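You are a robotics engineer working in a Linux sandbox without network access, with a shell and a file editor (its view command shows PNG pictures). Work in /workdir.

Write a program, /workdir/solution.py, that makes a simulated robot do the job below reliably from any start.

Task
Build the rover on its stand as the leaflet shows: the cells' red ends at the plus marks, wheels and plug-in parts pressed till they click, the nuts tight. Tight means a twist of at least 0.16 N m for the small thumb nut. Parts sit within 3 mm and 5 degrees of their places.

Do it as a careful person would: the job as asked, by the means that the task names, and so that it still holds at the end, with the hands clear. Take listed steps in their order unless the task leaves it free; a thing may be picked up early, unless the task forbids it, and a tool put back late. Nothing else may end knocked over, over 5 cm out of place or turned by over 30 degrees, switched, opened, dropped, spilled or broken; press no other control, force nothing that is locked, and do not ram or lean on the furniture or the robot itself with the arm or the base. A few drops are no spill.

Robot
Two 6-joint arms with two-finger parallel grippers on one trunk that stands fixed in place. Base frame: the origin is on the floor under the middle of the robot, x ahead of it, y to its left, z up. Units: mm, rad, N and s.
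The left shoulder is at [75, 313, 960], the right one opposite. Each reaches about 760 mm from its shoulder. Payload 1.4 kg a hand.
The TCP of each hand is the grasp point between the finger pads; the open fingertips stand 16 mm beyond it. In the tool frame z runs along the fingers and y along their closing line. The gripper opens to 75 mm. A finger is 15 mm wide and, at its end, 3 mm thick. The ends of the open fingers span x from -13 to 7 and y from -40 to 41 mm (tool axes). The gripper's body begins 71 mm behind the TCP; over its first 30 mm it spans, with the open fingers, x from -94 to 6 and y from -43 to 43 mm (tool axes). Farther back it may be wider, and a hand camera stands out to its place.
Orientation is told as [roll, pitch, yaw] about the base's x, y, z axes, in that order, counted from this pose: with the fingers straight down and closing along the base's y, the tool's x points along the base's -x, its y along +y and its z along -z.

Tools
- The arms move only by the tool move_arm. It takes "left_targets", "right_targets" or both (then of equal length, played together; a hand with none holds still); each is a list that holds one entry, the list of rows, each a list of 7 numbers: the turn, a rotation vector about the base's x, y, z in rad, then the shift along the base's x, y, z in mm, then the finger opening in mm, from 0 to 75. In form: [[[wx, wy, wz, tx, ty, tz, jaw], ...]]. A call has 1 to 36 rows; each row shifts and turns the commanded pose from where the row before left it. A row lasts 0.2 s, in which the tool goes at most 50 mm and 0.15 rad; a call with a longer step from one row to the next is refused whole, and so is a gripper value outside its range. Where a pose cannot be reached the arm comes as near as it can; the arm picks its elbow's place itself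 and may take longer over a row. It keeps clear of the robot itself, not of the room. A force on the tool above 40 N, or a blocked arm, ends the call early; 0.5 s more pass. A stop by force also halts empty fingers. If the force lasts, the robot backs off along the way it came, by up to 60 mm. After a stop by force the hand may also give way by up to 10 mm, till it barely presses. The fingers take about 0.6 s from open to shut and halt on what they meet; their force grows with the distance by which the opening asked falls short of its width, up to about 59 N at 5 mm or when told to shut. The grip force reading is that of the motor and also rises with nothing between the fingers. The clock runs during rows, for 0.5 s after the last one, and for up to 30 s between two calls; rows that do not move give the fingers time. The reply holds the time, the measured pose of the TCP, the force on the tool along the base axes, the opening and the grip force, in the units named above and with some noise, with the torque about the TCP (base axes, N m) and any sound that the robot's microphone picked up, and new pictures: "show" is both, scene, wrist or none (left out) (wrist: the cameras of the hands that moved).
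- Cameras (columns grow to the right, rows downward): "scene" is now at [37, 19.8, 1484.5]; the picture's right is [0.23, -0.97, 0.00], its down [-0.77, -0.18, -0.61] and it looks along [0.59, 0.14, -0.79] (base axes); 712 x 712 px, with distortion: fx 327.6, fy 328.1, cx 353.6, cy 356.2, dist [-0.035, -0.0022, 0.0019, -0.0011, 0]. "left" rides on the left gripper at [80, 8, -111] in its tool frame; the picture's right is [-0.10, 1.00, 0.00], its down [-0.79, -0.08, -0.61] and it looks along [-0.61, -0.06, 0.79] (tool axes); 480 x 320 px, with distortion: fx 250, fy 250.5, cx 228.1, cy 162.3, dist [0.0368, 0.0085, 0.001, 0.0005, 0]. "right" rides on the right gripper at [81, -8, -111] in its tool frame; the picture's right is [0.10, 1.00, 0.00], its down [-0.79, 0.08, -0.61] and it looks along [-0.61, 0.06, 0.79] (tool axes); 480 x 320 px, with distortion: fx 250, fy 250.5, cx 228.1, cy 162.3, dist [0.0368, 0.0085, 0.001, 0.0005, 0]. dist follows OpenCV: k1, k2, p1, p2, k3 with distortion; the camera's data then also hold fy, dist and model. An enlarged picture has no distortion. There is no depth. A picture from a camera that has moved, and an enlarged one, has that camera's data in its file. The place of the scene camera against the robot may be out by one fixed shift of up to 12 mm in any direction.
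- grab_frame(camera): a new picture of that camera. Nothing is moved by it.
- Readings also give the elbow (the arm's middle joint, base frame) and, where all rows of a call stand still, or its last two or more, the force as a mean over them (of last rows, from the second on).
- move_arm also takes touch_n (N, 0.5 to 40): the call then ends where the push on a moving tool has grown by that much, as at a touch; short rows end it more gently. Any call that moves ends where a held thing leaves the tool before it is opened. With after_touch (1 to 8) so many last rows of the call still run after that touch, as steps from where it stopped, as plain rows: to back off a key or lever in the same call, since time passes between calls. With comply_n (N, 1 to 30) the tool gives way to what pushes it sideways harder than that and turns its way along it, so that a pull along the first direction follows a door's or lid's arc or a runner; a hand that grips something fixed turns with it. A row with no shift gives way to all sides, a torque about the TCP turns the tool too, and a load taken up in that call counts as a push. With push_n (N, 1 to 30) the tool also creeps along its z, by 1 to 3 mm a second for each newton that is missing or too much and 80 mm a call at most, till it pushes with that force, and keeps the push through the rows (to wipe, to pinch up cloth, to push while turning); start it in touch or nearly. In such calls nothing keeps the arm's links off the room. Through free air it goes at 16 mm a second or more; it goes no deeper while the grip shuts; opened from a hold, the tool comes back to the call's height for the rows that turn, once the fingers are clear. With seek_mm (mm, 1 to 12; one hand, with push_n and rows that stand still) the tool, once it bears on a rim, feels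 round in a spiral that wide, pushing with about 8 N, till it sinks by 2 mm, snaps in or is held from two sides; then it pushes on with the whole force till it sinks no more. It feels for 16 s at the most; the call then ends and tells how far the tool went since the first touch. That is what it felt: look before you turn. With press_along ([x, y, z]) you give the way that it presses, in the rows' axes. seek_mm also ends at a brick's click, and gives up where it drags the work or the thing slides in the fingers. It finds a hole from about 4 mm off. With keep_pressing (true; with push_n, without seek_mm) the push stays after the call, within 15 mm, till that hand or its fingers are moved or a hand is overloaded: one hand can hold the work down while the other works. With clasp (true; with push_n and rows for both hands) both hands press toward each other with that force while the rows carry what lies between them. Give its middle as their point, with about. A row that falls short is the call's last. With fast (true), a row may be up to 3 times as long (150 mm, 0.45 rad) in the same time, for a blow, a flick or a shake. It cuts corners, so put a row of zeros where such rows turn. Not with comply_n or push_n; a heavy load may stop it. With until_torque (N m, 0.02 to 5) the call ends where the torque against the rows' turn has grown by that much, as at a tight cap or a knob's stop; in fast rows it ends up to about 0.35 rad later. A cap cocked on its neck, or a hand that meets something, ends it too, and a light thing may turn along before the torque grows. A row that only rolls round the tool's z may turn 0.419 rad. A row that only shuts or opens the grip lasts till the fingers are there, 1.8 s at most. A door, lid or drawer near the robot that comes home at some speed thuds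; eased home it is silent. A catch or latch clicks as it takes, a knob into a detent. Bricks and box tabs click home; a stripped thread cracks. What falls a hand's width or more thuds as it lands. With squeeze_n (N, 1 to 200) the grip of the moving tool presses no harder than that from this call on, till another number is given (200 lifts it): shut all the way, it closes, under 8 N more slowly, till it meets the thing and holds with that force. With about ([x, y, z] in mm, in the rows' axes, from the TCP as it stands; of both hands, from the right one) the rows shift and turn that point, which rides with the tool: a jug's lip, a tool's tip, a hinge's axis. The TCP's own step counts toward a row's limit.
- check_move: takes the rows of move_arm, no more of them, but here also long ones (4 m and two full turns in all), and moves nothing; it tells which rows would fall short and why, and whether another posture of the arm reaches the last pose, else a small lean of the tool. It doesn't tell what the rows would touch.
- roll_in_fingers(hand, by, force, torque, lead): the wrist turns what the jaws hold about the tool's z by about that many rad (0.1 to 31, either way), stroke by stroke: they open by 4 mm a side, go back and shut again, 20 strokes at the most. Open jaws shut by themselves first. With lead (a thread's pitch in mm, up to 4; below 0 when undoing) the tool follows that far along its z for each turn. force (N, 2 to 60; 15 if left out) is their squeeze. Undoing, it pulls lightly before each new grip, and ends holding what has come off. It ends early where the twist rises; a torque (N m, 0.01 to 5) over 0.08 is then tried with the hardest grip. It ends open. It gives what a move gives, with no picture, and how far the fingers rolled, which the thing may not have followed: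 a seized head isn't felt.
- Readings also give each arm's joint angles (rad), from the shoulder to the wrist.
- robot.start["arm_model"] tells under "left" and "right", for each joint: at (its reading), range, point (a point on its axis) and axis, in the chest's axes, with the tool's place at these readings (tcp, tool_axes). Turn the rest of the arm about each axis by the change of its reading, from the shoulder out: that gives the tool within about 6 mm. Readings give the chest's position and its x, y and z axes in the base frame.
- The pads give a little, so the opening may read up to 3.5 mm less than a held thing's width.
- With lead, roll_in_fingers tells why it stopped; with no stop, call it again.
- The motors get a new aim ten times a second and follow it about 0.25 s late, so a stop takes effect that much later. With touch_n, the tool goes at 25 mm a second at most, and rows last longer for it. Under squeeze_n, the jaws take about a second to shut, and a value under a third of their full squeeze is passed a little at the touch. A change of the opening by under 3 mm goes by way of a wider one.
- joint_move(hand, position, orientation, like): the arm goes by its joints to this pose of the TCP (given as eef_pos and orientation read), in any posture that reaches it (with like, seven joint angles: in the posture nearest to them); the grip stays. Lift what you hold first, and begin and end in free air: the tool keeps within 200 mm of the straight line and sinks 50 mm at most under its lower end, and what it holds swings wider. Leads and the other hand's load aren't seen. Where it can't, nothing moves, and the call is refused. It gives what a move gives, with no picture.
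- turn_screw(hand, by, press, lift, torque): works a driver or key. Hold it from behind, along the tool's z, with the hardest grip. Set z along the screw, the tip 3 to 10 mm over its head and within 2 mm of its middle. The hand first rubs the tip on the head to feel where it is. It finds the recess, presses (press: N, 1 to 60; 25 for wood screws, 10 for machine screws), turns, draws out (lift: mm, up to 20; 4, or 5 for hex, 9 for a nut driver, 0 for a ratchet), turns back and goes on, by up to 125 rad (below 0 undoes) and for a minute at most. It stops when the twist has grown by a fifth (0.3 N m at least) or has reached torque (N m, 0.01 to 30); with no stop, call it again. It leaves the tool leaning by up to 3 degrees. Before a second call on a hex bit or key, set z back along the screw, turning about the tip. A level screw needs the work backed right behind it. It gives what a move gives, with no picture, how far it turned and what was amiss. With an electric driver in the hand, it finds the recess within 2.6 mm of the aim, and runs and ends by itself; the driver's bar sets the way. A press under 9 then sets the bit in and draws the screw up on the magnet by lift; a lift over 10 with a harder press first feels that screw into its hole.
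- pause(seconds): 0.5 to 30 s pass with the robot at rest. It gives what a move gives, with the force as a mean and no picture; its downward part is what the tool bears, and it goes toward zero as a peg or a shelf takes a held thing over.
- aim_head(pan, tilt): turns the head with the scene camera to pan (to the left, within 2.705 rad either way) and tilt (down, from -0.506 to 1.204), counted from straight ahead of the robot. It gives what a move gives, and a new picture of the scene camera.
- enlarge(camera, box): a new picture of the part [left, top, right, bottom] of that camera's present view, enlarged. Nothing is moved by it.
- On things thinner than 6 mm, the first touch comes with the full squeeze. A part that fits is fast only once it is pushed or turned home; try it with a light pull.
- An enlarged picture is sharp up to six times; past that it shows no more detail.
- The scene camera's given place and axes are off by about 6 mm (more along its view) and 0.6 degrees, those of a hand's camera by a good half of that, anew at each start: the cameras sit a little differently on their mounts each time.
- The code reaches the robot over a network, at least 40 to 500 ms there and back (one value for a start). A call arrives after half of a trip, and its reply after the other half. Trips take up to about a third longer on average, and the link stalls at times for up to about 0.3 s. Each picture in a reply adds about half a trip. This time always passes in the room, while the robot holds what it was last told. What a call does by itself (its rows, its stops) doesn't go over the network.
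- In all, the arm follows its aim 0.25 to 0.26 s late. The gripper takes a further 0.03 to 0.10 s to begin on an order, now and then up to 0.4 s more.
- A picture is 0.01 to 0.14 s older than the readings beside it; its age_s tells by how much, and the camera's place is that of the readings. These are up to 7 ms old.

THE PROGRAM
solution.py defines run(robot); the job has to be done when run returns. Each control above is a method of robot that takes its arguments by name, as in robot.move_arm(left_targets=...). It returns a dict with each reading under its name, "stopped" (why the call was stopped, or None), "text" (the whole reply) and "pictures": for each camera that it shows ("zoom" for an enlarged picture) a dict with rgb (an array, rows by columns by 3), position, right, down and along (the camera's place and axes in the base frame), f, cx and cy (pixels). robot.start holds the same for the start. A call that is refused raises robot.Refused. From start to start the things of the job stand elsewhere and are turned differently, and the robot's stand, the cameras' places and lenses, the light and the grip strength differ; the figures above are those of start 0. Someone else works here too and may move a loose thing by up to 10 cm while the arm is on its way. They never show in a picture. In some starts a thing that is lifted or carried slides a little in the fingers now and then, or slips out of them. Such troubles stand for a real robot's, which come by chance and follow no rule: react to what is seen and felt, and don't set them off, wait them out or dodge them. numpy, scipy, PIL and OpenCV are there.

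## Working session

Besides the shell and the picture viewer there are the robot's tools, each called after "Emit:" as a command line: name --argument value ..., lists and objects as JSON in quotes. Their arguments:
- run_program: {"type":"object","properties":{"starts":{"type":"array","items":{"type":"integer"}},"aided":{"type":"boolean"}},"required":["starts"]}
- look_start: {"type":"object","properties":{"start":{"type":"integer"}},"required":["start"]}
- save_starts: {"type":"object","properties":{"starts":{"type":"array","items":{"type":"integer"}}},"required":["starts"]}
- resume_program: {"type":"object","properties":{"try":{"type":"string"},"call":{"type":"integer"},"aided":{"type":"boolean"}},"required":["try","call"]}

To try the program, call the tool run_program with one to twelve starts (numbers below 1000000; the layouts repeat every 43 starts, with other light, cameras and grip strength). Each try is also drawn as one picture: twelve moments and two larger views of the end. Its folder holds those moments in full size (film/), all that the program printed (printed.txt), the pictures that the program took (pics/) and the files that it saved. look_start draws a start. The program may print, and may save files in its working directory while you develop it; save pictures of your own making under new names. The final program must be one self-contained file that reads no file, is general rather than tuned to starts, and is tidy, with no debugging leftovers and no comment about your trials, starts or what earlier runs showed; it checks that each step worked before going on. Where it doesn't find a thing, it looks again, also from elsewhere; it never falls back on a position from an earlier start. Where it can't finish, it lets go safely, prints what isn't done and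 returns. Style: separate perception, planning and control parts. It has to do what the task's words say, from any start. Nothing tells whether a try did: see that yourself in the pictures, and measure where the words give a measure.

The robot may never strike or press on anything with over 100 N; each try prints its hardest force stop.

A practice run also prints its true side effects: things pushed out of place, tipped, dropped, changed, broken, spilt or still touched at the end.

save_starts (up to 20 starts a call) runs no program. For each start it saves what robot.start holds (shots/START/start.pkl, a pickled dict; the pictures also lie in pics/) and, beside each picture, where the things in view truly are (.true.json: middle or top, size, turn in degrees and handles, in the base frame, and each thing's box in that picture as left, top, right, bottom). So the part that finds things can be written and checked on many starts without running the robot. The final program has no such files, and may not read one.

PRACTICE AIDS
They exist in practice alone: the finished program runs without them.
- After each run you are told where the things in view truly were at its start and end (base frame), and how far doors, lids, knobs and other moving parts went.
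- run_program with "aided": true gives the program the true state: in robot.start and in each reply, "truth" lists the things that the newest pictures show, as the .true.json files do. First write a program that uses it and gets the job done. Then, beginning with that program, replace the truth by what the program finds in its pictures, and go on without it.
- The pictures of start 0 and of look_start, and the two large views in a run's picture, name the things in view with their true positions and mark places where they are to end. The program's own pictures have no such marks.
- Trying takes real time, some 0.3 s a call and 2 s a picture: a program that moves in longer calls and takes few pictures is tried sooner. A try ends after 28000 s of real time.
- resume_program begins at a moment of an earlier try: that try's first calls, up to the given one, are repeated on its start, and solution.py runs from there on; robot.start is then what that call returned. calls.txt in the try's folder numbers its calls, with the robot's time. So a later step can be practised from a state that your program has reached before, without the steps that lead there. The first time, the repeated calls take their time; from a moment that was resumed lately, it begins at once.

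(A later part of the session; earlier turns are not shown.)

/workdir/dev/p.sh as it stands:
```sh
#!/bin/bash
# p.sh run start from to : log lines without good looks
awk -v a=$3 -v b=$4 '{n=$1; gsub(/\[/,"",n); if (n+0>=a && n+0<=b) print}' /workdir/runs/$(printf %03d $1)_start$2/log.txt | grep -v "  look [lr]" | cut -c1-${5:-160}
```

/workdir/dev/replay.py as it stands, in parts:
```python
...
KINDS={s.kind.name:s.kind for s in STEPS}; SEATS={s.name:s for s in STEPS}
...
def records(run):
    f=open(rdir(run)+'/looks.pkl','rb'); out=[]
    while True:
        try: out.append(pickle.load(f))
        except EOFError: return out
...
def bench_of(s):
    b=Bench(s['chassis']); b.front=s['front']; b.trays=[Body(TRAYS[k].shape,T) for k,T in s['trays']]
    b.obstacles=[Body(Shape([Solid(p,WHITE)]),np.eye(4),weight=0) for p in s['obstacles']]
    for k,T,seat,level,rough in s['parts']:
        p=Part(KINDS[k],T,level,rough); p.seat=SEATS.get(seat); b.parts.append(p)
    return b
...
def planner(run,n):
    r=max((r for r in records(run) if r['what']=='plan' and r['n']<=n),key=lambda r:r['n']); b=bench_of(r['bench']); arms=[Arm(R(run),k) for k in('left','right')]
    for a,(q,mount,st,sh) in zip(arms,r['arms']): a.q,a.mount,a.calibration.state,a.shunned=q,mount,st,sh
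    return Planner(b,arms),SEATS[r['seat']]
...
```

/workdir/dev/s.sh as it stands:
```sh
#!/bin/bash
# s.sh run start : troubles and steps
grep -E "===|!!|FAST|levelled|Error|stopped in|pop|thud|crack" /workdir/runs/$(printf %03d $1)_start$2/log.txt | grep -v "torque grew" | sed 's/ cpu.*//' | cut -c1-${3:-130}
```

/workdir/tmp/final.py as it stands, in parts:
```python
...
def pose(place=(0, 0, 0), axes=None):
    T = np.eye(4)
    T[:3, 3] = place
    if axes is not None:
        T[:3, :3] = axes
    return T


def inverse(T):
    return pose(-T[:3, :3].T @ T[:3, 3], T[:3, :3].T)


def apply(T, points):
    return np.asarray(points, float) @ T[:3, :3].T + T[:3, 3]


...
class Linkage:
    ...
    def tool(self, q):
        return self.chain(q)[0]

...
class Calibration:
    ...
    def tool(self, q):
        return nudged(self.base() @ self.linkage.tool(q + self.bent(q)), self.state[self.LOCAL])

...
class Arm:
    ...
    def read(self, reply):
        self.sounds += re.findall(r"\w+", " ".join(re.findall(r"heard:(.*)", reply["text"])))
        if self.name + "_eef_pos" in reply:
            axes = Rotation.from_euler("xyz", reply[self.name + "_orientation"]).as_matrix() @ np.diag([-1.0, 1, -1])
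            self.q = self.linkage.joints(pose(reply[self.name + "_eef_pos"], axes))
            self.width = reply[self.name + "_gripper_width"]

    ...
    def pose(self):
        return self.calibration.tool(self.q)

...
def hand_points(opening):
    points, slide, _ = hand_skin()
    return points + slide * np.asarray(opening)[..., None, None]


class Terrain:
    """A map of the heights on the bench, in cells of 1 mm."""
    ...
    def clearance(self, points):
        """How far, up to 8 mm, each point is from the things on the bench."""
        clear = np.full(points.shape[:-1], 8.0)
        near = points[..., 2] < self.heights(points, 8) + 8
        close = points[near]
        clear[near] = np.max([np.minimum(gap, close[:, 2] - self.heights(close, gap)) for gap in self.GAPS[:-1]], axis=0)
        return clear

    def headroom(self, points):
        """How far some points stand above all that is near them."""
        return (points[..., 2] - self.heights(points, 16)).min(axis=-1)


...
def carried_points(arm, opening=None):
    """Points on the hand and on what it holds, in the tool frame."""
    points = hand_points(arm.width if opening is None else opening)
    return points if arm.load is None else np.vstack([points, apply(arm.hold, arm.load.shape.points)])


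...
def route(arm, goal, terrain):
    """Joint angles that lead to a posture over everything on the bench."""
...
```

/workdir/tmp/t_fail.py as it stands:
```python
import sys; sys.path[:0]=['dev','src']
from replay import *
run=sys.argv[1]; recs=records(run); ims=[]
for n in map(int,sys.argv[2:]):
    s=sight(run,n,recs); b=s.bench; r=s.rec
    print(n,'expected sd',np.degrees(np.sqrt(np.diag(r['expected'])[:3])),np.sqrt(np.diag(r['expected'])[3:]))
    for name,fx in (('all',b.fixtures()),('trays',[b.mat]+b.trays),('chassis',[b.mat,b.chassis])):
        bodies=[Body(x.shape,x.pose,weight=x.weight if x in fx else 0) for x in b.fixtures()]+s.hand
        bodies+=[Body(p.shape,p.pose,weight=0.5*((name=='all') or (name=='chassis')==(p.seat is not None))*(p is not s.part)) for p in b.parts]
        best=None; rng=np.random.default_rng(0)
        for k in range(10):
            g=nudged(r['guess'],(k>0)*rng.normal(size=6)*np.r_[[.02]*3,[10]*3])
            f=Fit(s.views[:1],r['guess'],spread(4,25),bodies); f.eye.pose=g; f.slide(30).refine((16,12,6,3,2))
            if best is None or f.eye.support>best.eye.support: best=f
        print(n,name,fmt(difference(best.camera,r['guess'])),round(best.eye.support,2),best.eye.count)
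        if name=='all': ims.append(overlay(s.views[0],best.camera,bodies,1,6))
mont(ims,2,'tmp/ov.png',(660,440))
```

```bash
cd /workdir; cat > tmp/t_route.py <<'E'
import sys; sys.path[:0]=['dev','src']
from replay import *
run=sys.argv[1]; a,b=map(int,sys.argv[2:4]); recs=records(run)
p,seat=planner(run,a)
ra=max((r for r in recs if r['what']=='look' and r['n']<=a),key=lambda r:r['n']); rb=max((r for r in recs if r['what']=='look' and r['n']<=b),key=lambda r:r['n'])
arm=p.arms[ra['arm']=='right']; arm.q=ra['q']; arm.width=ra['width']; arm.jaw=rb['width']
bench=bench_of(ra['bench'])
if rb['hold'] is not None: arm.load=bench.parts[rb['part']]; arm.hold=rb['hold']
t=Terrain(bench,[arm.load])
path=[arm.q]+route(arm,rb['q'],t); pts=carried_points(arm,max(arm.width,arm.jaw))
for q0,q1 in zip(path,path[1:]):
    print(arm.calibration.tool(q0)[:3,3].round(),[int(t.headroom(apply(arm.calibration.tool(q),pts))) for q in np.linspace(q0,q1,6)[:-1]],[int(t.clearance(apply(arm.calibration.tool(q),pts)).min()) for q in np.linspace(q0,q1,12)[:-1]])
E
python3 tmp/t_route.py 20/10 124 129; python3 tmp/t_route.py 20/10 162 166
```

```text
[425. -15. 826.] [20, 19, 16, 13, 12] [8, 8, 8, 8, 8, 8, 8, 8, 8, 8, 8]
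[457.  -1. 824.] [12, 12, -6, -9, -9] [8, 8, 8, 8, 8, 8, 8, 8, 5, 5, 4]
[489.  16. 823.] [-9, -9, 0, -13, -13] [5, 5, 8, 8, 8, 8, 8, 8, 5, 5, 3]
[520.  36. 823.] [-13, -13, -13, -1, 13] [2, 3, 3, 3, 5, 8, 8, 8, 8, 8, 8]
[551.  57. 823.] [15, 15, 16, 16, 16] [8, 8, 8, 8, 8, 8, 8, 8, 8, 8, 8]
[581.  82. 824.] [16, 22, 34, 52, 54] [8, 8, 8, 8, 8, 8, 8, 8, 8, 8, 8]
[610. 109. 826.] [55, 56, 56, 57, 48] [8, 8, 8, 8, 8, 8, 8, 8, 8, 8, 8]
[637. 139. 828.] [43, 42, 42, 42, -119] [8, 8, 8, 8, 8, 8, 8, 8, 8, 8, 8]
[382. 229. 773.] [-4, -1, 2, 5, 8] [-4, -2, -1, 0, 1, 2, 4, 5, 7, 8, 8]
[387. 230. 790.] [11, 15, 17, 21, 25] [8, 8, 8, 8, 8, 8, 8, 8, 8, 8, 8]
[391. 230. 807.] [27, 22, 26, 28, 32] [8, 8, 8, 8, 8, 8, 8, 8, 8, 8, 8]
[394. 231. 824.] [33, 38, 39, 43, 47] [8, 8, 8, 8, 8, 8, 8, 8, 8, 8, 8]
[395. 231. 840.] [49, 46, 45, 45, 45] [8, 8, 8, 8, 8, 8, 8, 8, 8, 8, 8]
[400. 217. 838.] [46, 48, 50, 44, 42] [8, 8, 8, 8, 8, 8, 8, 8, 8, 8, 8]
[406. 203. 837.] [40, 39, 39, 38, 38] [8, 8, 8, 8, 8, 8, 8, 8, 8, 8, 8]
[413. 187. 838.] [38, 38, 38, 38, 39] [8, 8, 8, 8, 8, 8, 8, 8, 8, 8, 8]
[419. 170. 841.] [39, 40, 41, 42, 46] [8, 8, 8, 8, 8, 8, 8, 8, 8, 8, 8]
[426. 152. 846.] [49, 53, 55, 56, 58] [8, 8, 8, 8, 8, 8, 8, 8, 8, 8, 8]
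[433. 133. 852.] [59, 60, 62, 65, 71] [8, 8, 8, 8, 8, 8, 8, 8, 8, 8, 8]
[438. 111. 861.] [73, 75, 77, 79, 81] [8, 8, 8, 8, 8, 8, 8, 8, 8, 8, 8]
[443.  89. 872.] [84, 86, 69, 67, 69] [8, 8, 8, 8, 8, 8, 8, 8, 8, 8, 8]
[445.  65. 885.] [71, 74, 77, 80, 83] [8, 8, 8, 8, 8, 8, 8, 8, 8, 8, 8]
[445.  40. 900.] [87, 81, 84, 87, 90] [8, 8, 8, 8, 8, 8, 8, 8, 8, 8, 8]
[443.  14. 917.] [94, 97, 101, 105, 109] [8, 8, 8, 8, 8, 8, 8, 8, 8, 8, 8]
[438. -12. 936.] [113, 109, 104, 99, 94] [8, 8, 8, 8, 8, 8, 8, 8, 8, 8, 8]
[441. -14. 913.] [90, 85, 80, 75, 70] [8, 8, 8, 8, 8, 8, 8, 8, 8, 8, 8]
[442. -15. 889.] [65, 61, 56, 51, 46] [8, 8, 8, 8, 8, 8, 8, 8, 8, 8, 8]
[443. -15. 865.] [41, 36, 31, 26, 22] [8, 8, 8, 8, 8, 8, 8, 8, 8, 8, 8]
```

```bash
cd /workdir; dev/p.sh 20 11 120 300 | grep -v "hold <\|locate\|check_move" | cut -c1-150
```

```text
121 down <0.2 0.2 -0.0 | -0.9 -0.6 -0.1>
122 shut 25.40 27.00 <0.2 0.4 -0.0 | -1.1 1.0 -1.3> <-0.0 0.2 -0.0 | -0.2 1.6 -1.2>
124 grasped <-1.2 -0.7 0.0 | 0.0 0.0 0.1> 0.58 102
133 ready <0.2 0.1 -0.1 | 0.1 0.2 0.9>
134 probe 2.83 <0.3 -0.2 0.3 | 0.6 2.0 9.3> 14.50
135 pushed 13 <-0.2 -0.0 0.2 | 0.4 0.5 0.8>
136 felt <-0.2 -0.1 -0.0 | 1.0 1.1 0.1>
137 pushed 18 <-0.3 -0.0 0.3 | 0.2 0.2 1.1>
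138 felt <-0.3 -0.4 0.2 | 0.5 0.9 0.0>
139 pushed 23 <-0.1 -0.2 0.0 | 0.2 0.5 1.7>
141 !! The caster has not gone in.
153 ready <0.1 -0.0 0.1 | -0.1 -0.1 -0.7>
154 probe 2.83 <0.3 -0.1 -0.1 | -0.4 1.2 8.8> 14.50
155 pushed 13 <0.0 -0.1 0.2 | 0.8 -0.0 1.3>
156 felt <0.2 -0.3 -0.2 | 1.0 0.8 0.2>
157 pushed 18 <-0.2 -0.3 0.4 | 1.2 -0.2 2.0>
158 felt <0.1 -0.0 0.1 | 0.7 0.9 0.1>
159 pushed 23 <-0.2 -0.1 0.1 | 1.0 -0.0 1.0>
161 !! The caster has not gone in.
169 ready <0.1 0.1 0.0 | -0.6 0.0 0.2>
170 probe 2.83 <0.6 0.1 0.2 | 0.6 2.5 7.0> 14.50
171 pushed 13 <0.2 0.0 0.1 | 0.8 0.4 0.9>
172 felt <0.3 -0.2 0.1 | 1.0 1.7 0.3>
173 pushed 18 <0.3 0.2 0.2 | 0.8 1.4 2.1>
174 felt <0.3 -0.2 0.1 | 1.1 0.8 0.1>
175 pushed 23 <0.2 0.0 0.1 | 0.7 1.4 0.9>
177 !! The caster has not gone in.
188 ready <-0.1 -0.0 0.1 | 0.6 0.2 -0.3>
189 probe 2.78 <0.3 0.1 -0.2 | 0.1 0.4 8.5> 14.50
190 pushed 13 <0.1 0.0 0.2 | 0.3 -0.2 1.9>
191 felt <0.1 -0.1 0.0 | 0.2 0.2 0.2>
192 pushed 18 <0.3 0.1 -0.0 | -0.3 0.1 1.2>
193 felt <0.1 0.2 0.0 | 0.4 0.4 0.6>
194 pushed 23 <-0.4 0.1 0.2 | 1.0 0.4 1.6>
196 !! The caster has not gone in.
207 left <-0.2 -0.8 0.0 | -0.8 -0.3 0.2> 0.97 59
207 carry caster left cost 0.3 w27 +12 +8 (7, 0, 45, 0.32) (7, 0, 45, 0.32) from [453. 263. 757.]
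215 !! caster: the caster is not where it was
225 found caster [453.2 262.8 770.2] 1.00 True 1.54
225 carry caster left cost 0.7 w27 +12 +14 (0, 0, 52, 0.32) (0, 0, 52, 0.32) from [453. 263. 757.]
233 !! caster: the caster has been moved
234 carry caster left cost 8.4 w27 +12 +8 (7, 1, 45, 0.32) (11, 2, 64, 0.18) from [456. 247. 770.] -> [449. 275. 765.]
239 carry caster left cost 1.1 w27 +12 +14 (7, 0, 59, 0.22) (7, 0, 60, 0.32) from [453. 262. 757.]
247 !! caster: the caster is not where it was
257 found caster [453.2 262.8 770.2] 1.00 True 1.54
257 carry caster left cost 1.2 w27 +12 +8 (7, 0, 45, 0.25) (7, 0, 45, 0.32) from [453. 263. 757.]
267 down <0.3 0.1 -0.0 | 0.5 -0.7 1.3>
270 shut 25.50 27.00 <0.0 -0.2 -0.2 | 0.3 -0.2 -1.3> <0.0 0.0 -0.1 | 0.2 -0.5 -0.8>
272 grasped <-0.1 -0.2 0.0 | -0.4 0.3 0.0> 0.80 42
280 ready <-0.0 -0.1 0.0 | 0.3 0.0 0.1>
281 probe 3.02 <0.2 0.3 0.3 | -1.5 0.7 9.6> 14.50
   [282 move_arm ] stopped in row 8 (left hand): the force on the tool passed its limit at 40 N (the readings are from after the stop)
282 pushed 13 <0.1 0.1 0.4 | 1.8 0.9 1.4>
283 felt <0.2 -0.1 0.1 | 1.4 0.4 1.0>
284 pushed 18 <0.2 -0.3 0.1 | 1.3 0.2 1.2>
285 felt <0.2 -0.4 -0.2 | 0.9 0.2 0.9>
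286 pushed 23 <-0.2 -0.2 0.1 | 1.0 0.2 1.5>
288 !! The caster has not gone in.
297 ready <0.1 -0.0 -0.3 | -0.5 0.3 0.0>
298 probe 3.01 <0.3 0.4 -0.0 | -1.7 0.7 9.3> 14.50
299 pushed 13 <-0.3 -0.5 -0.3 | 0.9 -0.9 8.3>
300 felt <0.0 -0.1 0.1 | 0.9 -0.2 1.2>
```

```bash
cd /workdir; dev/p.sh 20 11 108 135 | cut -c1-150; dev/p.sh 20 11 207 235 | cut -c1-150;  python3 dev/replay.py 20/11 zoom 119 124 131 140 plain 131 140 215 233 279
```

```text
111 left <0.8 -0.0 -0.4 | 0.0 0.1 0.3> 0.84 302
111 === line sensor OK t 180 cpu 50 real 395
111 carry caster left cost 0.3 w27 +12 +14 (0, 0, 53, 0.32) (0, 0, 52, 0.32) from [280.  65. 747.]
116 locate caster <-0.2 0.6 0.0 | -0.5 -0.7 0.2> True [0.96 0.96 0.47] 108
119 locate caster <-0.7 0.6 0.0 | -0.4 -0.7 -0.7> True [0.73] 125
121 down <0.2 0.2 -0.0 | -0.9 -0.6 -0.1>
122 shut 25.40 27.00 <0.2 0.4 -0.0 | -1.1 1.0 -1.3> <-0.0 0.2 -0.0 | -0.2 1.6 -1.2>
124 grasped <-1.2 -0.7 0.0 | 0.0 0.0 0.1> 0.58 102
129 hold <-0.2 -0.0 -0.0 | 0.1 0.1 -0.1> 0.69 106
132 hold <-0.1 -0.0 -0.0 | 0.1 0.0 -0.1> 0.78 106
133 ready <0.2 0.1 -0.1 | 0.1 0.2 0.9>
134 probe 2.83 <0.3 -0.2 0.3 | 0.6 2.0 9.3> 14.50
135 pushed 13 <-0.2 -0.0 0.2 | 0.4 0.5 0.8>
207 left <-0.2 -0.8 0.0 | -0.8 -0.3 0.2> 0.97 59
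207 carry caster left cost 0.3 w27 +12 +8 (7, 0, 45, 0.32) (7, 0, 45, 0.32) from [453. 263. 757.]
212 locate caster <-0.3 0.0 0.0 | -0.5 -1.7 -0.1> True [0.80] 54
215 locate caster <0.0 0.0 -0.0 | 0.7 -0.2 0.0> True [0.06] 61
215 !! caster: the caster is not where it was
225 found caster [453.2 262.8 770.2] 1.00 True 1.54
225 carry caster left cost 0.7 w27 +12 +14 (0, 0, 52, 0.32) (0, 0, 52, 0.32) from [453. 263. 757.]
230 locate caster <-0.2 0.0 -0.0 | -0.0 -0.0 -0.0> True [0.84 0.85 0.39 0.49 0.27 0.23] 55
233 locate caster <-73.5 63.5 64.9 | 2.7 -16.2 13.3> True [0.44 0.37 0.40 0.52 0.24 0.51] 73
233 !! caster: the caster has been moved
234 carry caster left cost 8.4 w27 +12 +8 (7, 1, 45, 0.32) (11, 2, 64, 0.18) from [456. 247. 770.] -> [449. 275. 765.]
```

View /workdir/tmp/ov.png

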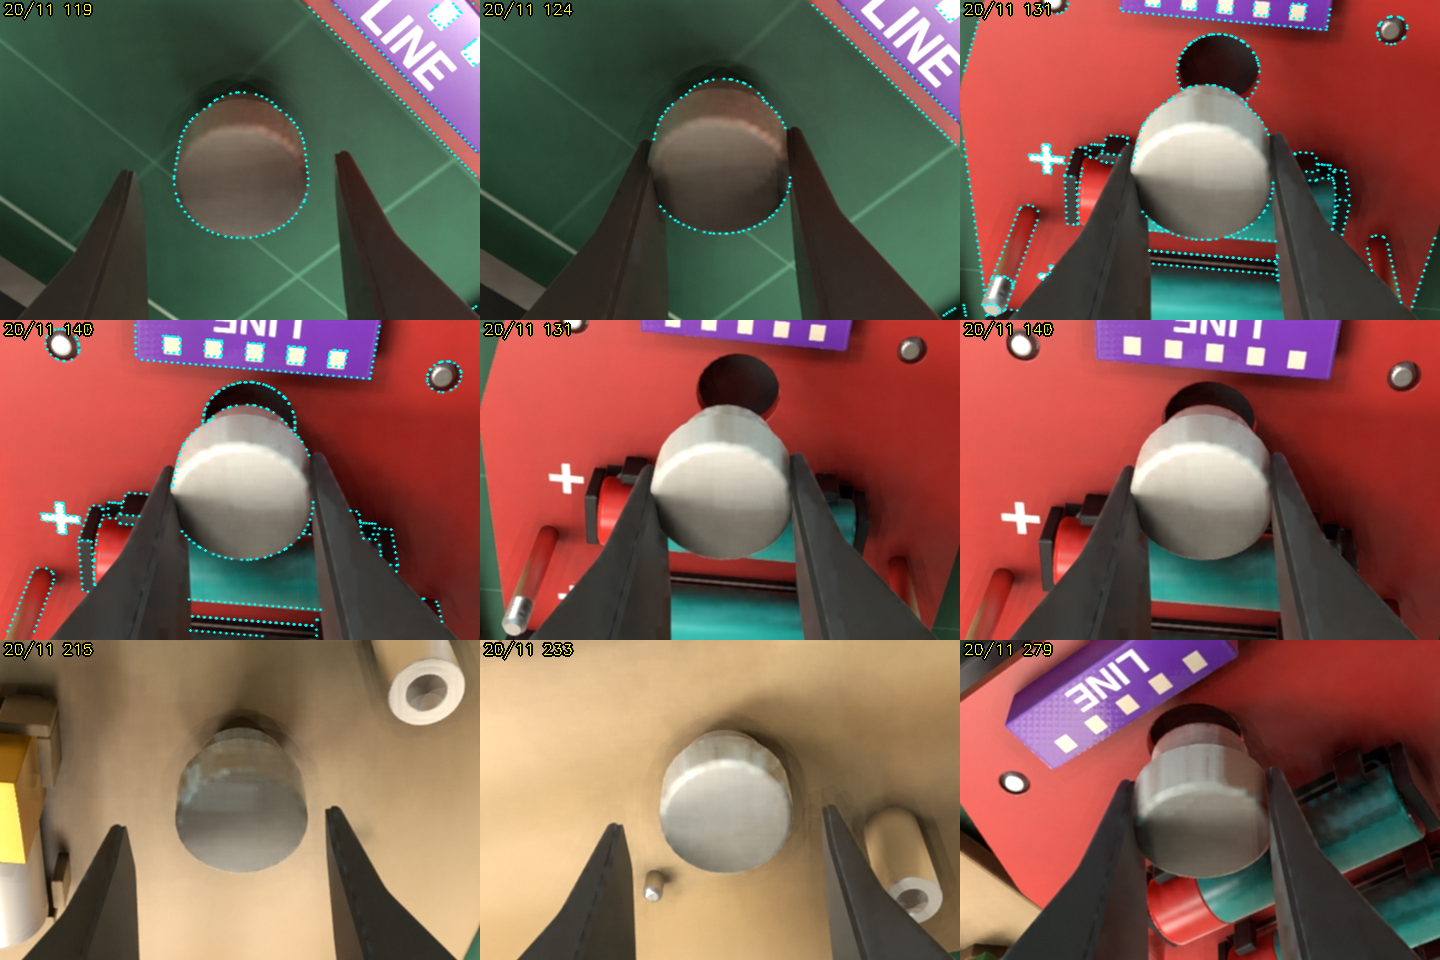

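```bash
cd /workdir; cat > tmp/t_tips.py <<'E'
import sys,re; sys.path[:0]=['dev','src']
from replay import *
want=sys.argv[1]
for d in sorted(glob.glob('runs/020_start*')+glob.glob('runs/01[6-9]_start*')):
    run=f"{int(d[5:8])}/{d.split('start')[1]}"
    try: recs=records(run)
    except Exception: continue
    L=open(d+'/log.txt').read().split('\n'); seat=None
    for i,l in enumerate(L):
        m=re.match(r'(\d+) carry (.*?) (left|right) cost',l)
        if m: seat=m.group(2)
        m=re.match(r'(\d+) ready',l)
        if m and want in seat:
            n=int(m.group(1)); r=max((r for r in recs if r['what']=='look' and r['n']<=n),key=lambda r:r['n'])
            if r['hold'] is None: continue
            out=[]
            for l2 in L[i+1:]:
                if 'pushed' in l2: out.append(l2.split()[-1][:-1])
                if 'snap' in l2: out.append('SNAP')
                if 'FAST' in l2: out.append('FAST')
                if ' left <' in l2 or '!!' in l2 or 'ready' in l2: break
            pts=apply(inverse(r['hold']),hand_points(r['width'])); tool=inverse(r['hold'])
            up=SEATS[seat].pose[:3,:3].T@Z
            if KINDS[SEATS[seat].kind.name] is CELL:
                T=r['camera']@inverse(r['mount']); P=T@r['hold']; low=(apply(T,hand_points(r['width']))[:,2].min()-P[2,3]); tilt=np.degrees(np.arccos(-T[2,2])); roll=np.degrees(np.arcsin(T[2,1])); extra=f"along {(inverse(r['hold'])@np.r_[PINCH_POINT,1])[1]:.1f} roll {roll:.0f}"
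            else: low=pts[:,2].min(); tilt=np.degrees(np.arccos(-tool[2,2])); extra=f'pinch {apply(tool,PINCH_POINT).round(1)}'
            print(run,n,seat,r['arm'][0],f"w {r['width']:.0f} tilt {tilt:.0f} tip {low:.1f}",extra,' '.join(out))
E
python3 tmp/t_tips.py caster
```

```text
16/0 142 caster r w 24 tilt 30 tip 17.0 pinch [ 0.1  1.4 23.8] SNAP -1.5
16/1 372 caster r w 25 tilt 0 tip 14.2 pinch [ 0.1  0.5 19.3] SNAP -1.1
18/14 159 caster l w 25 tilt 1 tip 15.2 pinch [-0.5  1.1 20.3] SNAP -0.5
18/16 170 caster l w 25 tilt 51 tip 16.5 pinch [ 0.1 -2.2 23.5] SNAP 0.3
18/17 193 caster r w 25 tilt 2 tip 15.0 pinch [-0.3 -0.3 20.4] SNAP -0.2
18/6 188 caster l w 25 tilt 31 tip 18.2 pinch [ 0.2  0.6 24.9] SNAP 0.0
20/0 135 caster l w 26 tilt 15 tip 13.4 pinch [ 0.2 -1.5 19.8] 9.9 3.2 2.5
20/0 151 caster l w 26 tilt 15 tip 13.4 pinch [ 0.2 -1.4 19.8] 6.5 3.7 3.9
20/0 170 caster l w 26 tilt 15 tip 13.4 pinch [ 0.3 -1.3 19.8] 9.6 3.1 3.5
20/0 190 caster l w 26 tilt 15 tip 13.4 pinch [ 0.3 -1.3 19.8] 7.6 4.0 3.0
20/0 274 caster l w 25 tilt 44 tip 15.2 pinch [-0.1 -1.1 22.5] 1.5 SNAP 1.3
20/10 518 caster r w 25 tilt 8 tip 15.6 pinch [-0.3 -0.  21.6] 8.7 SNAP -1.2
20/11 133 caster l w 25 tilt 2 tip 16.3 pinch [ 0.4 -1.2 21.8] 0.8 1.1 1.7
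20/11 153 caster l w 25 tilt 2 tip 15.9 pinch [ 0.5 -1.3 21.5] 1.3 2.0 1.0
20/11 169 caster l w 25 tilt 3 tip 15.7 pinch [ 0.5 -1.5 21.4] 0.9 2.1 0.9
20/11 188 caster l w 25 tilt 3 tip 15.6 pinch [ 0.5 -1.5 21.3] 1.9 1.2 1.6
20/11 280 caster l w 26 tilt 8 tip 15.3 pinch [ 0.2  0.6 20.9] 1.4 1.2 1.5
20/11 297 caster l w 26 tilt 8 tip 15.5 pinch [ 0.2  0.9 21.1] 8.3 1.3 1.5
20/11 320 caster l w 26 tilt 12 tip 15.7 pinch [ 0.3  2.2 21.7] 1.1 1.5 1.3
20/11 373 caster l w 25 tilt 54 tip 11.7 pinch [ 0.3 -0.2 24.8] 2.1
20/11 415 caster l w 25 tilt 53 tip 15.7 pinch [ 0.1  2.4 26.8] 2.7
20/11 508 caster r w 25 tilt 51 tip 15.7 pinch [ 0.3  0.1 22.8] SNAP 0.7
20/13 255 caster l w 25 tilt 23 tip 14.1 pinch [-0.3 -0.4 21.2] 3.0 SNAP 3.0 4.7
20/13 272 caster l w 25 tilt 23 tip 14.5 pinch [-0.2 -0.  21.6] 11.9 2.9 SNAP -0.3
20/19 153 caster r w 25 tilt 8 tip 14.7 pinch [-0.7  0.  20.7] SNAP -1.1
20/2 168 caster l w 25 tilt 39 tip 17.2 pinch [-0.6 -1.9 24. ] SNAP 0.9
20/5 167 caster l w 25 tilt 0 tip 18.0 pinch [ 0.   0.8 23. ] SNAP -0.4
20/7 176 caster l w 25 tilt 32 tip 15.9 pinch [-0.   1.4 22.7] SNAP 0.7
20/8 148 caster r w 25 tilt 0 tip 18.1 pinch [-0.2 -1.6 23.2] SNAP 1.2
```

```bash
cd /workdir; python3 tmp/t_tips.py cell | grep "^20\|^18"; python3 tmp/t_tips.py "line sensor" | grep "^20\|^18"
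```

```text
18/14 53 rear cell l w 17 tilt 15 tip -7.2 along 1.9 roll 0 
18/14 67 rear cell l w 17 tilt 15 tip -7.2 along 1.9 roll -0 SNAP -0.6
18/14 97 front cell l w 17 tilt 7 tip -6.6 along 0.2 roll -1 SNAP -0.1
18/16 51 rear cell l w 17 tilt 8 tip -5.9 along -0.0 roll -0 SNAP -0.6
18/16 81 front cell l w 17 tilt 1 tip -6.3 along 0.4 roll -1 SNAP 3.1
18/17 54 rear cell r w 17 tilt 15 tip -5.9 along 0.1 roll 1 
18/17 67 rear cell r w 17 tilt 15 tip -5.7 along -0.0 roll 0 SNAP -0.6
18/17 94 front cell l w 17 tilt 18 tip -6.6 along 1.0 roll 10 SNAP -1.3
18/6 50 rear cell l w 17 tilt 17 tip -6.6 along 0.1 roll 10 SNAP 0.6
18/6 80 front cell l w 17 tilt 15 tip -5.5 along -0.7 roll -0 
18/6 92 front cell l w 17 tilt 15 tip -5.8 along -0.9 roll 0 SNAP -0.9
20/0 52 rear cell l w 17 tilt 12 tip -7.1 along -10.7 roll -9 SNAP -0.9
20/0 78 front cell l w 17 tilt 18 tip -6.1 along 1.7 roll 10 SNAP -0.8
20/1 70 rear cell l w 17 tilt 8 tip -5.5 along 0.9 roll 0 SNAP -1.3
20/1 100 front cell l w 17 tilt 0 tip -4.9 along -0.6 roll -0 
20/1 110 front cell l w 17 tilt 1 tip -7.8 along -2.4 roll -0 SNAP 2.5
20/10 51 rear cell l w 17 tilt 18 tip -7.1 along 1.1 roll 10 4.6 1.7 1.7 FAST 0.5
20/10 91 front cell l w 17 tilt 12 tip -5.5 along -0.1 roll 10 SNAP 0.5
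20/11 47 rear cell l w 17 tilt 7 tip -4.8 along 0.4 roll 0 SNAP -1.1
20/11 74 front cell l w 17 tilt 7 tip -5.8 along 0.4 roll -1 SNAP 0.0
20/13 57 rear cell l w 17 tilt 31 tip -9.1 along 2.4 roll 9 
20/13 69 rear cell l w 17 tilt 31 tip -9.3 along 2.3 roll 10 
20/13 83 rear cell l w 17 tilt 31 tip -9.4 along 2.4 roll 10 
20/13 97 rear cell l w 17 tilt 31 tip -9.4 along 2.3 roll 10 
20/13 139 rear cell r w 17 tilt 38 tip -7.9 along 1.8 roll -0 
20/13 151 rear cell r w 17 tilt 39 tip -8.2 along 2.5 roll -0 SNAP 0.2
20/13 181 front cell l w 17 tilt 24 tip -6.8 along 2.0 roll 10 
20/13 195 front cell l w 17 tilt 25 tip -7.0 along 1.9 roll 10 SNAP -1.4
20/19 52 rear cell l w 17 tilt 17 tip -7.3 along 0.0 roll 10 SNAP 0.0
20/19 81 front cell l w 17 tilt 18 tip -5.8 along 0.6 roll 10 
20/19 92 front cell l w 17 tilt 18 tip -6.7 along 0.1 roll 10 SNAP 0.9
20/2 51 rear cell l w 17 tilt 18 tip -7.2 along 1.0 roll 10 SNAP 0.1
20/2 82 front cell l w 17 tilt 18 tip -5.2 along 1.4 roll 10 SNAP -0.8
20/3 51 rear cell l w 17 tilt 7 tip -5.4 along 0.3 roll -0 SNAP -0.6
20/3 83 front cell l w 17 tilt 1 tip -7.8 along -1.1 roll 0 
20/4 47 rear cell l w 17 tilt 24 tip -7.6 along 0.5 roll 10 -0.0 -0.1 0.1 FAST -1.3
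20/5 57 rear cell l w 17 tilt 15 tip -5.6 along -1.2 roll 0 
20/5 71 rear cell l w 17 tilt 15 tip -5.6 along -1.2 roll -0 SNAP 0.0
20/5 100 front cell l w 17 tilt 15 tip -5.7 along 0.6 roll 0 SNAP 0.4
20/7 50 rear cell l w 17 tilt 24 tip -8.4 along 1.7 roll 10 
20/7 60 rear cell l w 17 tilt 25 tip -8.5 along 1.6 roll 10 
20/7 76 rear cell l w 17 tilt 24 tip -8.9 along 1.5 roll 10 
20/7 89 rear cell l w 17 tilt 24 tip -9.2 along 1.3 roll 10 SNAP 0.6
20/7 117 front cell l w 17 tilt 18 tip -5.4 along 0.9 roll 10 SNAP -1.1
20/8 59 rear cell r w 17 tilt 37 tip -8.0 along 0.7 roll -0 SNAP 1.2
20/8 91 front cell r w 17 tilt 23 tip -3.4 along -0.3 roll 1 SNAP 0.0
18/14 128 line sensor l w 13 tilt 0 tip 12.7 pinch [-0.6 -0.1 17.7] SNAP 0.6
18/16 107 line sensor l w 13 tilt 0 tip 12.6 pinch [-0.1  0.4 17.6] SNAP 1.5
18/17 157 line sensor l w 13 tilt 16 tip 10.8 pinch [ 0.1 -0.  16.9] SNAP 2.3
18/4 159 line sensor r w 13 tilt 1 tip 13.0 pinch [-0.1  0.4 18.1] SNAP 1.2 1.2 1.5
18/4 178 line sensor r w 13 tilt 1 tip 13.1 pinch [-0.2  0.5 18.2] -1.1 0.8 -0.3
18/4 193 line sensor r w 13 tilt 1 tip 13.5 pinch [-0.1  1.1 18.6] -0.5 0.3 -0.3
18/6 120 line sensor l w 13 tilt 0 tip 11.4 pinch [ 0.1  1.4 16.4] 
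18/6 134 line sensor l w 13 tilt 0 tip 11.3 pinch [ 0.1  1.3 16.3] SNAP 1.2
20/0 106 line sensor l w 13 tilt 7 tip 10.9 pinch [ 0.2 -0.4 16.6] SNAP 0.7
20/10 118 line sensor l w 13 tilt 7 tip 11.6 pinch [-0.1 -0.4 17.1] SNAP 1.2
20/11 104 line sensor l w 13 tilt 0 tip 11.7 pinch [ 0.1  0.3 16.8] SNAP 1.2
20/13 224 line sensor l w 13 tilt 15 tip 11.9 pinch [-0.6  0.2 17.9] SNAP 2.3
20/19 121 line sensor l w 13 tilt 8 tip 12.0 pinch [-0.3 -0.2 17.7] SNAP 1.9
20/2 137 line sensor r w 13 tilt 15 tip 11.9 pinch [ 0.   1.2 18.1] SNAP 1.1
20/5 132 line sensor r w 14 tilt 7 tip 10.8 pinch [ 0.3 -1.8 16.4] SNAP 1.3
20/7 144 line sensor l w 13 tilt 8 tip 10.9 pinch [-0.2  0.8 16.5] SNAP 1.3
20/8 120 line sensor r w 13 tilt 15 tip 12.7 pinch [ 0.1  0.1 18.8] SNAP 1.8
```

```bash
cd /workdir; dev/p.sh 20 0 790 900 | grep -v "locate\|check_move" | cut -c1-150; echo ...; dev/s.sh 20 0 | tail -32
```

```text
797 down <-0.2 0.0 0.0 | -0.3 1.0 0.1>
798 shut 21.80 22.50 <-0.1 0.0 -0.0 | -0.3 1.0 -0.4> <0.1 -0.0 -0.0 | 0.0 -0.0 -0.4>
800 grasped <1.3 -0.1 -0.0 | 0.2 0.2 -0.0> 0.78 132
804 hold <-0.0 -0.0 0.0 | -0.0 -0.0 0.0> 0.65 132
807 hold <0.0 -0.1 -0.0 | 0.0 0.0 -0.0> 0.67 132
811 ready <0.1 -0.2 0.3 | 0.2 0.3 0.3>
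812 probe 0.74 <-0.1 -0.4 -0.2 | 0.7 -2.0 5.2> 6.50
813 felt <-0.1 -0.5 -0.0 | 1.3 -0.6 6.5>
816   slid? <-0.1 -0.1 0.0 | 0.0 0.0 -0.1> 0.55 <-0.3 -0.3 0.0 | -0.1 0.2 0.0> 0.54
816 hold <-0.0 -0.4 0.0 | 0.1 0.0 -0.2> 0.54 132
816 seen <-0.9 -0.4 0.1 | 1.2 -2.3 6.9>
818 !! The nut has not gone in.
823 hold <-0.0 0.3 0.0 | -0.0 -0.0 0.0> 0.70 131
826 hold <-0.0 0.1 0.0 | 0.0 0.0 0.0> 0.72 129
829 ready <0.1 0.1 0.1 | -0.1 -0.0 0.1>
830 probe 0.74 <-0.1 -0.4 -0.0 | 2.2 -1.1 6.4> 6.50
831 felt <-0.4 -0.6 -0.2 | 2.1 -0.8 6.6>
834 hold <-0.0 -0.0 0.0 | 0.1 0.0 0.1> 0.61 130
834 seen <-0.7 -0.1 0.4 | 3.0 1.1 6.9>
836 !! The nut has not gone in.
841 hold <0.0 0.3 -0.0 | 0.0 -0.0 0.0> 0.67 130
844   slid? <-0.1 -0.0 -0.0 | 0.0 -0.0 -0.0> 0.59 <-0.1 -0.3 -0.0 | 0.9 0.1 -0.1> 0.67
844 hold <0.1 -0.2 -0.1 | -0.5 -0.1 0.8> 0.67 128
848 ready <0.2 0.3 -0.3 | -0.6 -0.1 -1.8>
849 probe 0.74 <-0.2 -0.7 0.1 | 1.8 -0.4 6.4> 6.50
850 felt <-0.1 -0.4 0.2 | 2.6 0.5 7.3>
853   slid? <0.0 -0.1 0.0 | -0.0 -0.0 -0.1> 0.59 <0.0 -0.3 0.0 | 0.3 -0.5 -0.2> 0.55
853 hold <-0.0 -0.0 0.0 | 0.0 -0.0 0.0> 0.59 130
853 seen <-0.6 -0.0 0.2 | 2.4 -0.1 6.6>
855 !! The nut has not gone in.
860 hold <0.0 0.1 -0.0 | -0.0 -0.0 0.0> 0.71 129
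863 hold <0.0 0.0 -0.0 | -0.0 0.0 0.0> 0.67 129
867 ready <0.5 0.3 -0.0 | -2.0 1.5 -3.2>
868 probe 0.73 <0.6 0.3 0.2 | -2.5 1.2 5.2> 6.50
869 felt <0.6 0.3 0.3 | -1.3 3.0 5.9>
872 hold <-0.3 -0.2 0.3 | 0.1 -0.3 0.1> 0.67 130
872 seen <1.0 -0.4 0.2 | -0.9 3.3 5.7>
876 FAST 5.74 6.15
877 pushed 2 <0.3 0.4 -0.2 | -1.7 1.3 5.0>
881 left <-0.1 -0.2 0.0 | -0.3 0.7 0.3> 0.74 162
881 stroke left 4.50 55.00 45.00
884 nut [-0.1 0.1 5.3] 0.73
887 nut [-0.0 0.2 5.3] 0.72
888 down <0.0 0.2 0.0 | -0.4 0.5 0.3>
889 turned False 21.90 54.88 <0.3 0.2 -0.0 | -0.6 0.5 -4.4> [0.0 0.0 0.0]
891 turned False 22.10 55.07 <-0.0 0.4 -0.0 | -0.1 -1.0 -2.5> [-0.2 0.2 0.0]
893 turned False 22.40 54.84 <0.1 0.4 -0.0 | 0.1 0.0 -2.3> [-0.3 -0.2 0.0]
895 turned False 22.10 54.89 <-0.0 -0.1 -0.0 | 0.3 -1.6 -2.1> [-0.3 -0.2 0.0]
898 nut [-0.0 0.2 4.7] 0.75
899 turned False 21.90 54.64 <0.2 0.2 -0.0 | 0.8 1.4 0.5> [-0.2 -0.8 0.0]
...
683 === rear spacer OK t 985
715 === left spacer OK t 1043
752 === right spacer OK t 1096
786 === deck OK t 1141
818 !! The nut has not gone in.
836 !! The nut has not gone in.
855 !! The nut has not gone in.
876 FAST 5.74 6.15
988 === rear nut OK t 1539
1086 === left nut OK t 1789
1118 !! right nut: the right hand's camera does not make out the bench
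   [1123 move_arm {'touch_n': 5}] stopped in row 12 (right hand): touch
1153 !! right nut: the right hand's camera does not make out the bench
   [1157 move_arm {'touch_n': 5}] stopped in row 2 (right hand): touch
1185 !! right nut: the right hand's camera does not make out the bench
   [1189 move_arm {'touch_n': 5}] stopped in row 9 (right hand): touch
1216 !! right nut: the right hand's camera does not make out the bench
   [1220 move_arm {'touch_n': 5}] stopped in row 8 (right hand): touch
1250 !! right nut: the right hand's camera does not make out the bench
   [1254 move_arm {'touch_n': 5}] stopped in row 10 (right hand): touch
1284 !! right nut: the right hand's camera does not make out the bench
   [1288 move_arm {'touch_n': 5}] stopped in row 4 (right hand): touch
1310 !! right nut: the nut is not where it was
1337 !! right nut: the nut is not where it was
1354 !! right nut: the nut is not where it was
1384 !! right nut: the nut is nowhere to be seen
1413 !! right nut: the nut is nowhere to be seen
1429 !! right nut: the nut is not where it was
1451 !! right nut: the nut is not where it was
1480 !! right nut: the nut is nowhere to be seen
1480 === right nut FAILED t 2438
1481 === end t 2442
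```

```bash
cd /workdir; awk '{n=$1; gsub(/\[/,"",n); if (n+0>=1070 && n+0<=1125) print}' runs/020_start0/log.txt | cut -c1-150; python3 tmp/t_route.py 20/0 1086 1091 | head -30; python3 tmp/t_route.py 20/0 1114 1118 | head -40
```

```text
1070 turned False 22.00 110.01 <0.1 0.1 -0.0 | 0.1 -0.3 -1.4> [0.1 -1.4 0.0]
1072 turned False 21.90 109.73 <0.2 0.4 -0.0 | -0.5 1.5 -0.7> [0.2 -1.5 0.0]
1074 turned False 22.30 109.44 <0.4 0.5 -0.0 | -0.2 1.0 -1.2> [-0.0 -0.9 0.0]
   [1076 move_arm {'until_torque': 0.2}] stopped in row 6 (left hand): the torque grew by the amount asked
1076 turned False 22.20 22.24 <-0.4 -0.4 -0.0 | 0.2 2.0 -0.5> [-0.1 -0.5 0.0]
1079   look l <0.1 -0.1 0.2 | 0.0 -0.6 -0.5> 0.72 989
1079 nut [-0.1 0.1 0.0] 0.86
   [1080 move_arm {'until_torque': 0.3}] stopped in row 3 (left hand): the torque grew by the amount asked
1080 turned True 21.60 0.26 <0.1 -0.5 -0.0 | 0.4 2.5 -0.6> [-0.1 -0.5 0.0]
   [1082 move_arm {'until_torque': 0.3}] stopped in row 2 (left hand): the torque grew by the amount asked
1082 turned True 21.60 0.06 <0.2 -0.1 -0.0 | 0.6 2.5 1.0> [-0.1 -0.5 0.0]
1086   look l <-0.0 -0.1 -0.0 | -0.8 -0.5 -0.1> 0.81 842
1086 nut [-0.1 0.1 -0.0] 0.86
1086 === left nut OK t 1789 cpu 324 real 4895
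1086 carry right nut right cost 2.2 w22 +8 +14 (37, 0, 86, 0.15) (37, 0, 86, 0.17) from [ 501. -196.  766.]
1092   look r <-0.5 -0.4 -0.2 | -0.4 -4.7 1.1> 0.89 208
1092 locate nut <0.0 0.0 0.0 | -0.1 -0.1 -0.3> True [0.89] 105
1095   look r <0.0 -0.0 -0.0 | 0.4 -1.6 0.4> 0.89 182
1095 locate nut <0.0 0.0 0.0 | -0.1 0.1 -0.3> True [0.83] 122
1097 down <-0.1 0.1 0.1 | -0.6 -0.9 -1.3>
1099 shut 21.60 22.50 <-0.1 0.1 -0.3 | -0.8 -0.9 0.2> <0.2 -0.1 -0.4 | -0.4 -0.1 -0.0>
1101   look r <0.0 0.1 -0.0 | -0.2 0.1 -0.8> 0.86 131
1101 grasped <0.1 0.2 0.0 | 0.1 0.3 -0.1> 0.84 120
1106   look r <-0.4 -0.1 0.0 | -7.5 0.7 -0.5> 0.82 1079
1106 hold <-0.0 0.0 -0.0 | 0.1 -0.1 0.1> 0.95 134
1109   look r <-0.1 -0.1 0.1 | -4.5 1.4 1.2> 0.80 955
1109 hold <0.0 -0.0 0.0 | -0.1 -0.0 -0.1> 0.91 135
1113 ready <0.0 -0.0 -0.0 | 0.7 -1.5 -0.9>
1114 probe 0.89 <0.2 -0.2 0.0 | -0.8 1.5 3.2> 6.50
1115 felt <-0.1 -0.4 -0.2 | 1.7 1.2 4.0>
1118   look FAILED r <1.0 -1.1 -0.3 | 12.8 3.7 3.7> 0.37 1098
1118 !! right nut: the right hand's camera does not make out the bench
   [1123 move_arm {'touch_n': 5}] stopped in row 12 (right hand): touch
[546. 111. 863.] [15, 15, 15, 15, 15] [8, 8, 8, 8, 8, 8, 8, 8, 8, 8, 8]
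[566.   7. 847.] [4, 2, 0, -3, -6] [4, 3, 2, 1, 0, 0, 0, -1, -4, -6, -7]
[556.   5. 833.] [-9, -12, -15, -18, -21] [-9, -10, -11, -13, -14, -15, -14, -12, -13, -21, -22]
```

```bash
cd /workdir; python3 tmp/t_fail.py 20/0 1109 1118 1153; python3 dev/replay.py 20/0 wide 1106 1109 1118 1153 zoom 1109 1118; sed -n 1110,1124p runs/020_start0/calls.txt | tr '\n' ' '; python3 - <<'E'
import sys; sys.path[:0]=['dev','src']
from replay import *
for r in records('20/0'):
    if r['what']=='look' and 1090<r['n']<1160: T=r['camera']@inverse(r['mount']); print(r['n'],r['ok'],T[:3,3].round(),T[:3,2],T[:3,0], r['q'].round(2))
print(r['bench']['chassis'])
E
```

```text
1109 expected sd [0.18 0.18 0.16] [0.85 0.82 0.72]
1109 all <-0.1 -0.1 0.1 | -4.9 1.3 1.2> 0.86 711
1109 trays <0.5 -0.0 0.0 | -4.6 -1.0 1.5> 0.71 162
1109 chassis <0.1 -0.3 0.3 | -5.0 0.7 0.9> 0.9 550
1118 expected sd [0.21 0.2  0.19] [1.02 1.01 0.89]
1118 all <1.4 -4.1 -0.1 | 8.9 3.0 21.2> 0.82 715
1118 trays <2.0 -3.9 -0.2 | 9.7 0.3 21.7> 0.69 176
1118 chassis <1.6 -4.1 -0.1 | 8.7 2.3 20.9> 0.87 554
1153 expected sd [0.27 0.28 0.27] [1.47 1.35 1.43]
1153 all <-0.1 0.3 0.2 | 7.0 -5.5 3.1> 0.16 647
1153 trays <-3.3 -0.4 -0.5 | 12.1 -24.9 -23.4> 0.33 161
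1153 chassis <1.7 -1.3 -0.1 | -3.0 16.8 8.6> 0.18 401
1110 1826.5 s move_arm 1111 1827.2 s move_arm 1112 1828.1 s move_arm 1113 1828.9 s move_arm 1114 1830.9 s move_arm 1115 1837.1 s move_arm 1116 1838.1 s move_arm 1117 1838.2 s grab_frame 1118 1838.2 s enlarge 1119 1841.2 s move_arm 1120 1843.0 s move_arm 1121 1851.1 s move_arm 1122 1856.9 s move_arm 1123 1860.1 s move_arm 1124 1861.1 s move_arm 1092 True [ 495. -199.  812.] [ 0.47 -0.39 -0.79] [ 0.6  -0.51  0.62] [ 0.6   0.63  2.    0.17  2.19 -1.92]
1095 True [ 497. -193.  790.] [ 0.46 -0.39 -0.8 ] [ 0.61 -0.51  0.61] [ 0.61  0.71  1.97  0.15  2.18 -1.9 ]
1101 True [ 495. -192.  777.] [ 0.46 -0.39 -0.8 ] [ 0.61 -0.51  0.61] [ 0.61  0.74  1.97  0.11  2.19 -1.89]
1106 True [544.  11. 859.] [-0.11  0.59 -0.8 ] [-0.13  0.79  0.6 ] [0.37 1.16 0.74 0.97 0.92 1.82]
1109 True [553.   7. 848.] [-0.09  0.6  -0.79] [-0.14  0.78  0.61] [0.35 1.22 0.69 0.95 0.91 1.81]
1118 False [535.   1. 819.] [-0.14  0.58 -0.81] [-0.04  0.81  0.59] [0.36 1.16 0.91 0.85 0.93 1.88]
1139 True [ 511. -188.  812.] [ 0.09 -0.49 -0.87] [-0.15  0.86 -0.49] [0.38 0.85 1.29 0.99 2.06 1.8 ]
1142 True [ 504. -187.  792.] [ 0.09 -0.49 -0.87] [-0.14  0.86 -0.49] [0.39 0.87 1.35 0.93 2.06 1.82]
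1149 True [ 503. -184.  780.] [ 0.09 -0.5  -0.86] [-0.14  0.85 -0.51] [0.4  0.89 1.36 0.9  2.07 1.83]
1153 False [573.   2. 894.] [ 0.3   0.46 -0.83] [-0.35 -0.76 -0.55] [ 0.53  0.97  0.79  0.72  1.31 -0.51]
[[  1.    -0.    -0.   567.93]
 [  0.     1.    -0.    64.54]
 [  0.     0.     1.   785.2 ]
 [  0.     0.     0.     1.  ]]
```

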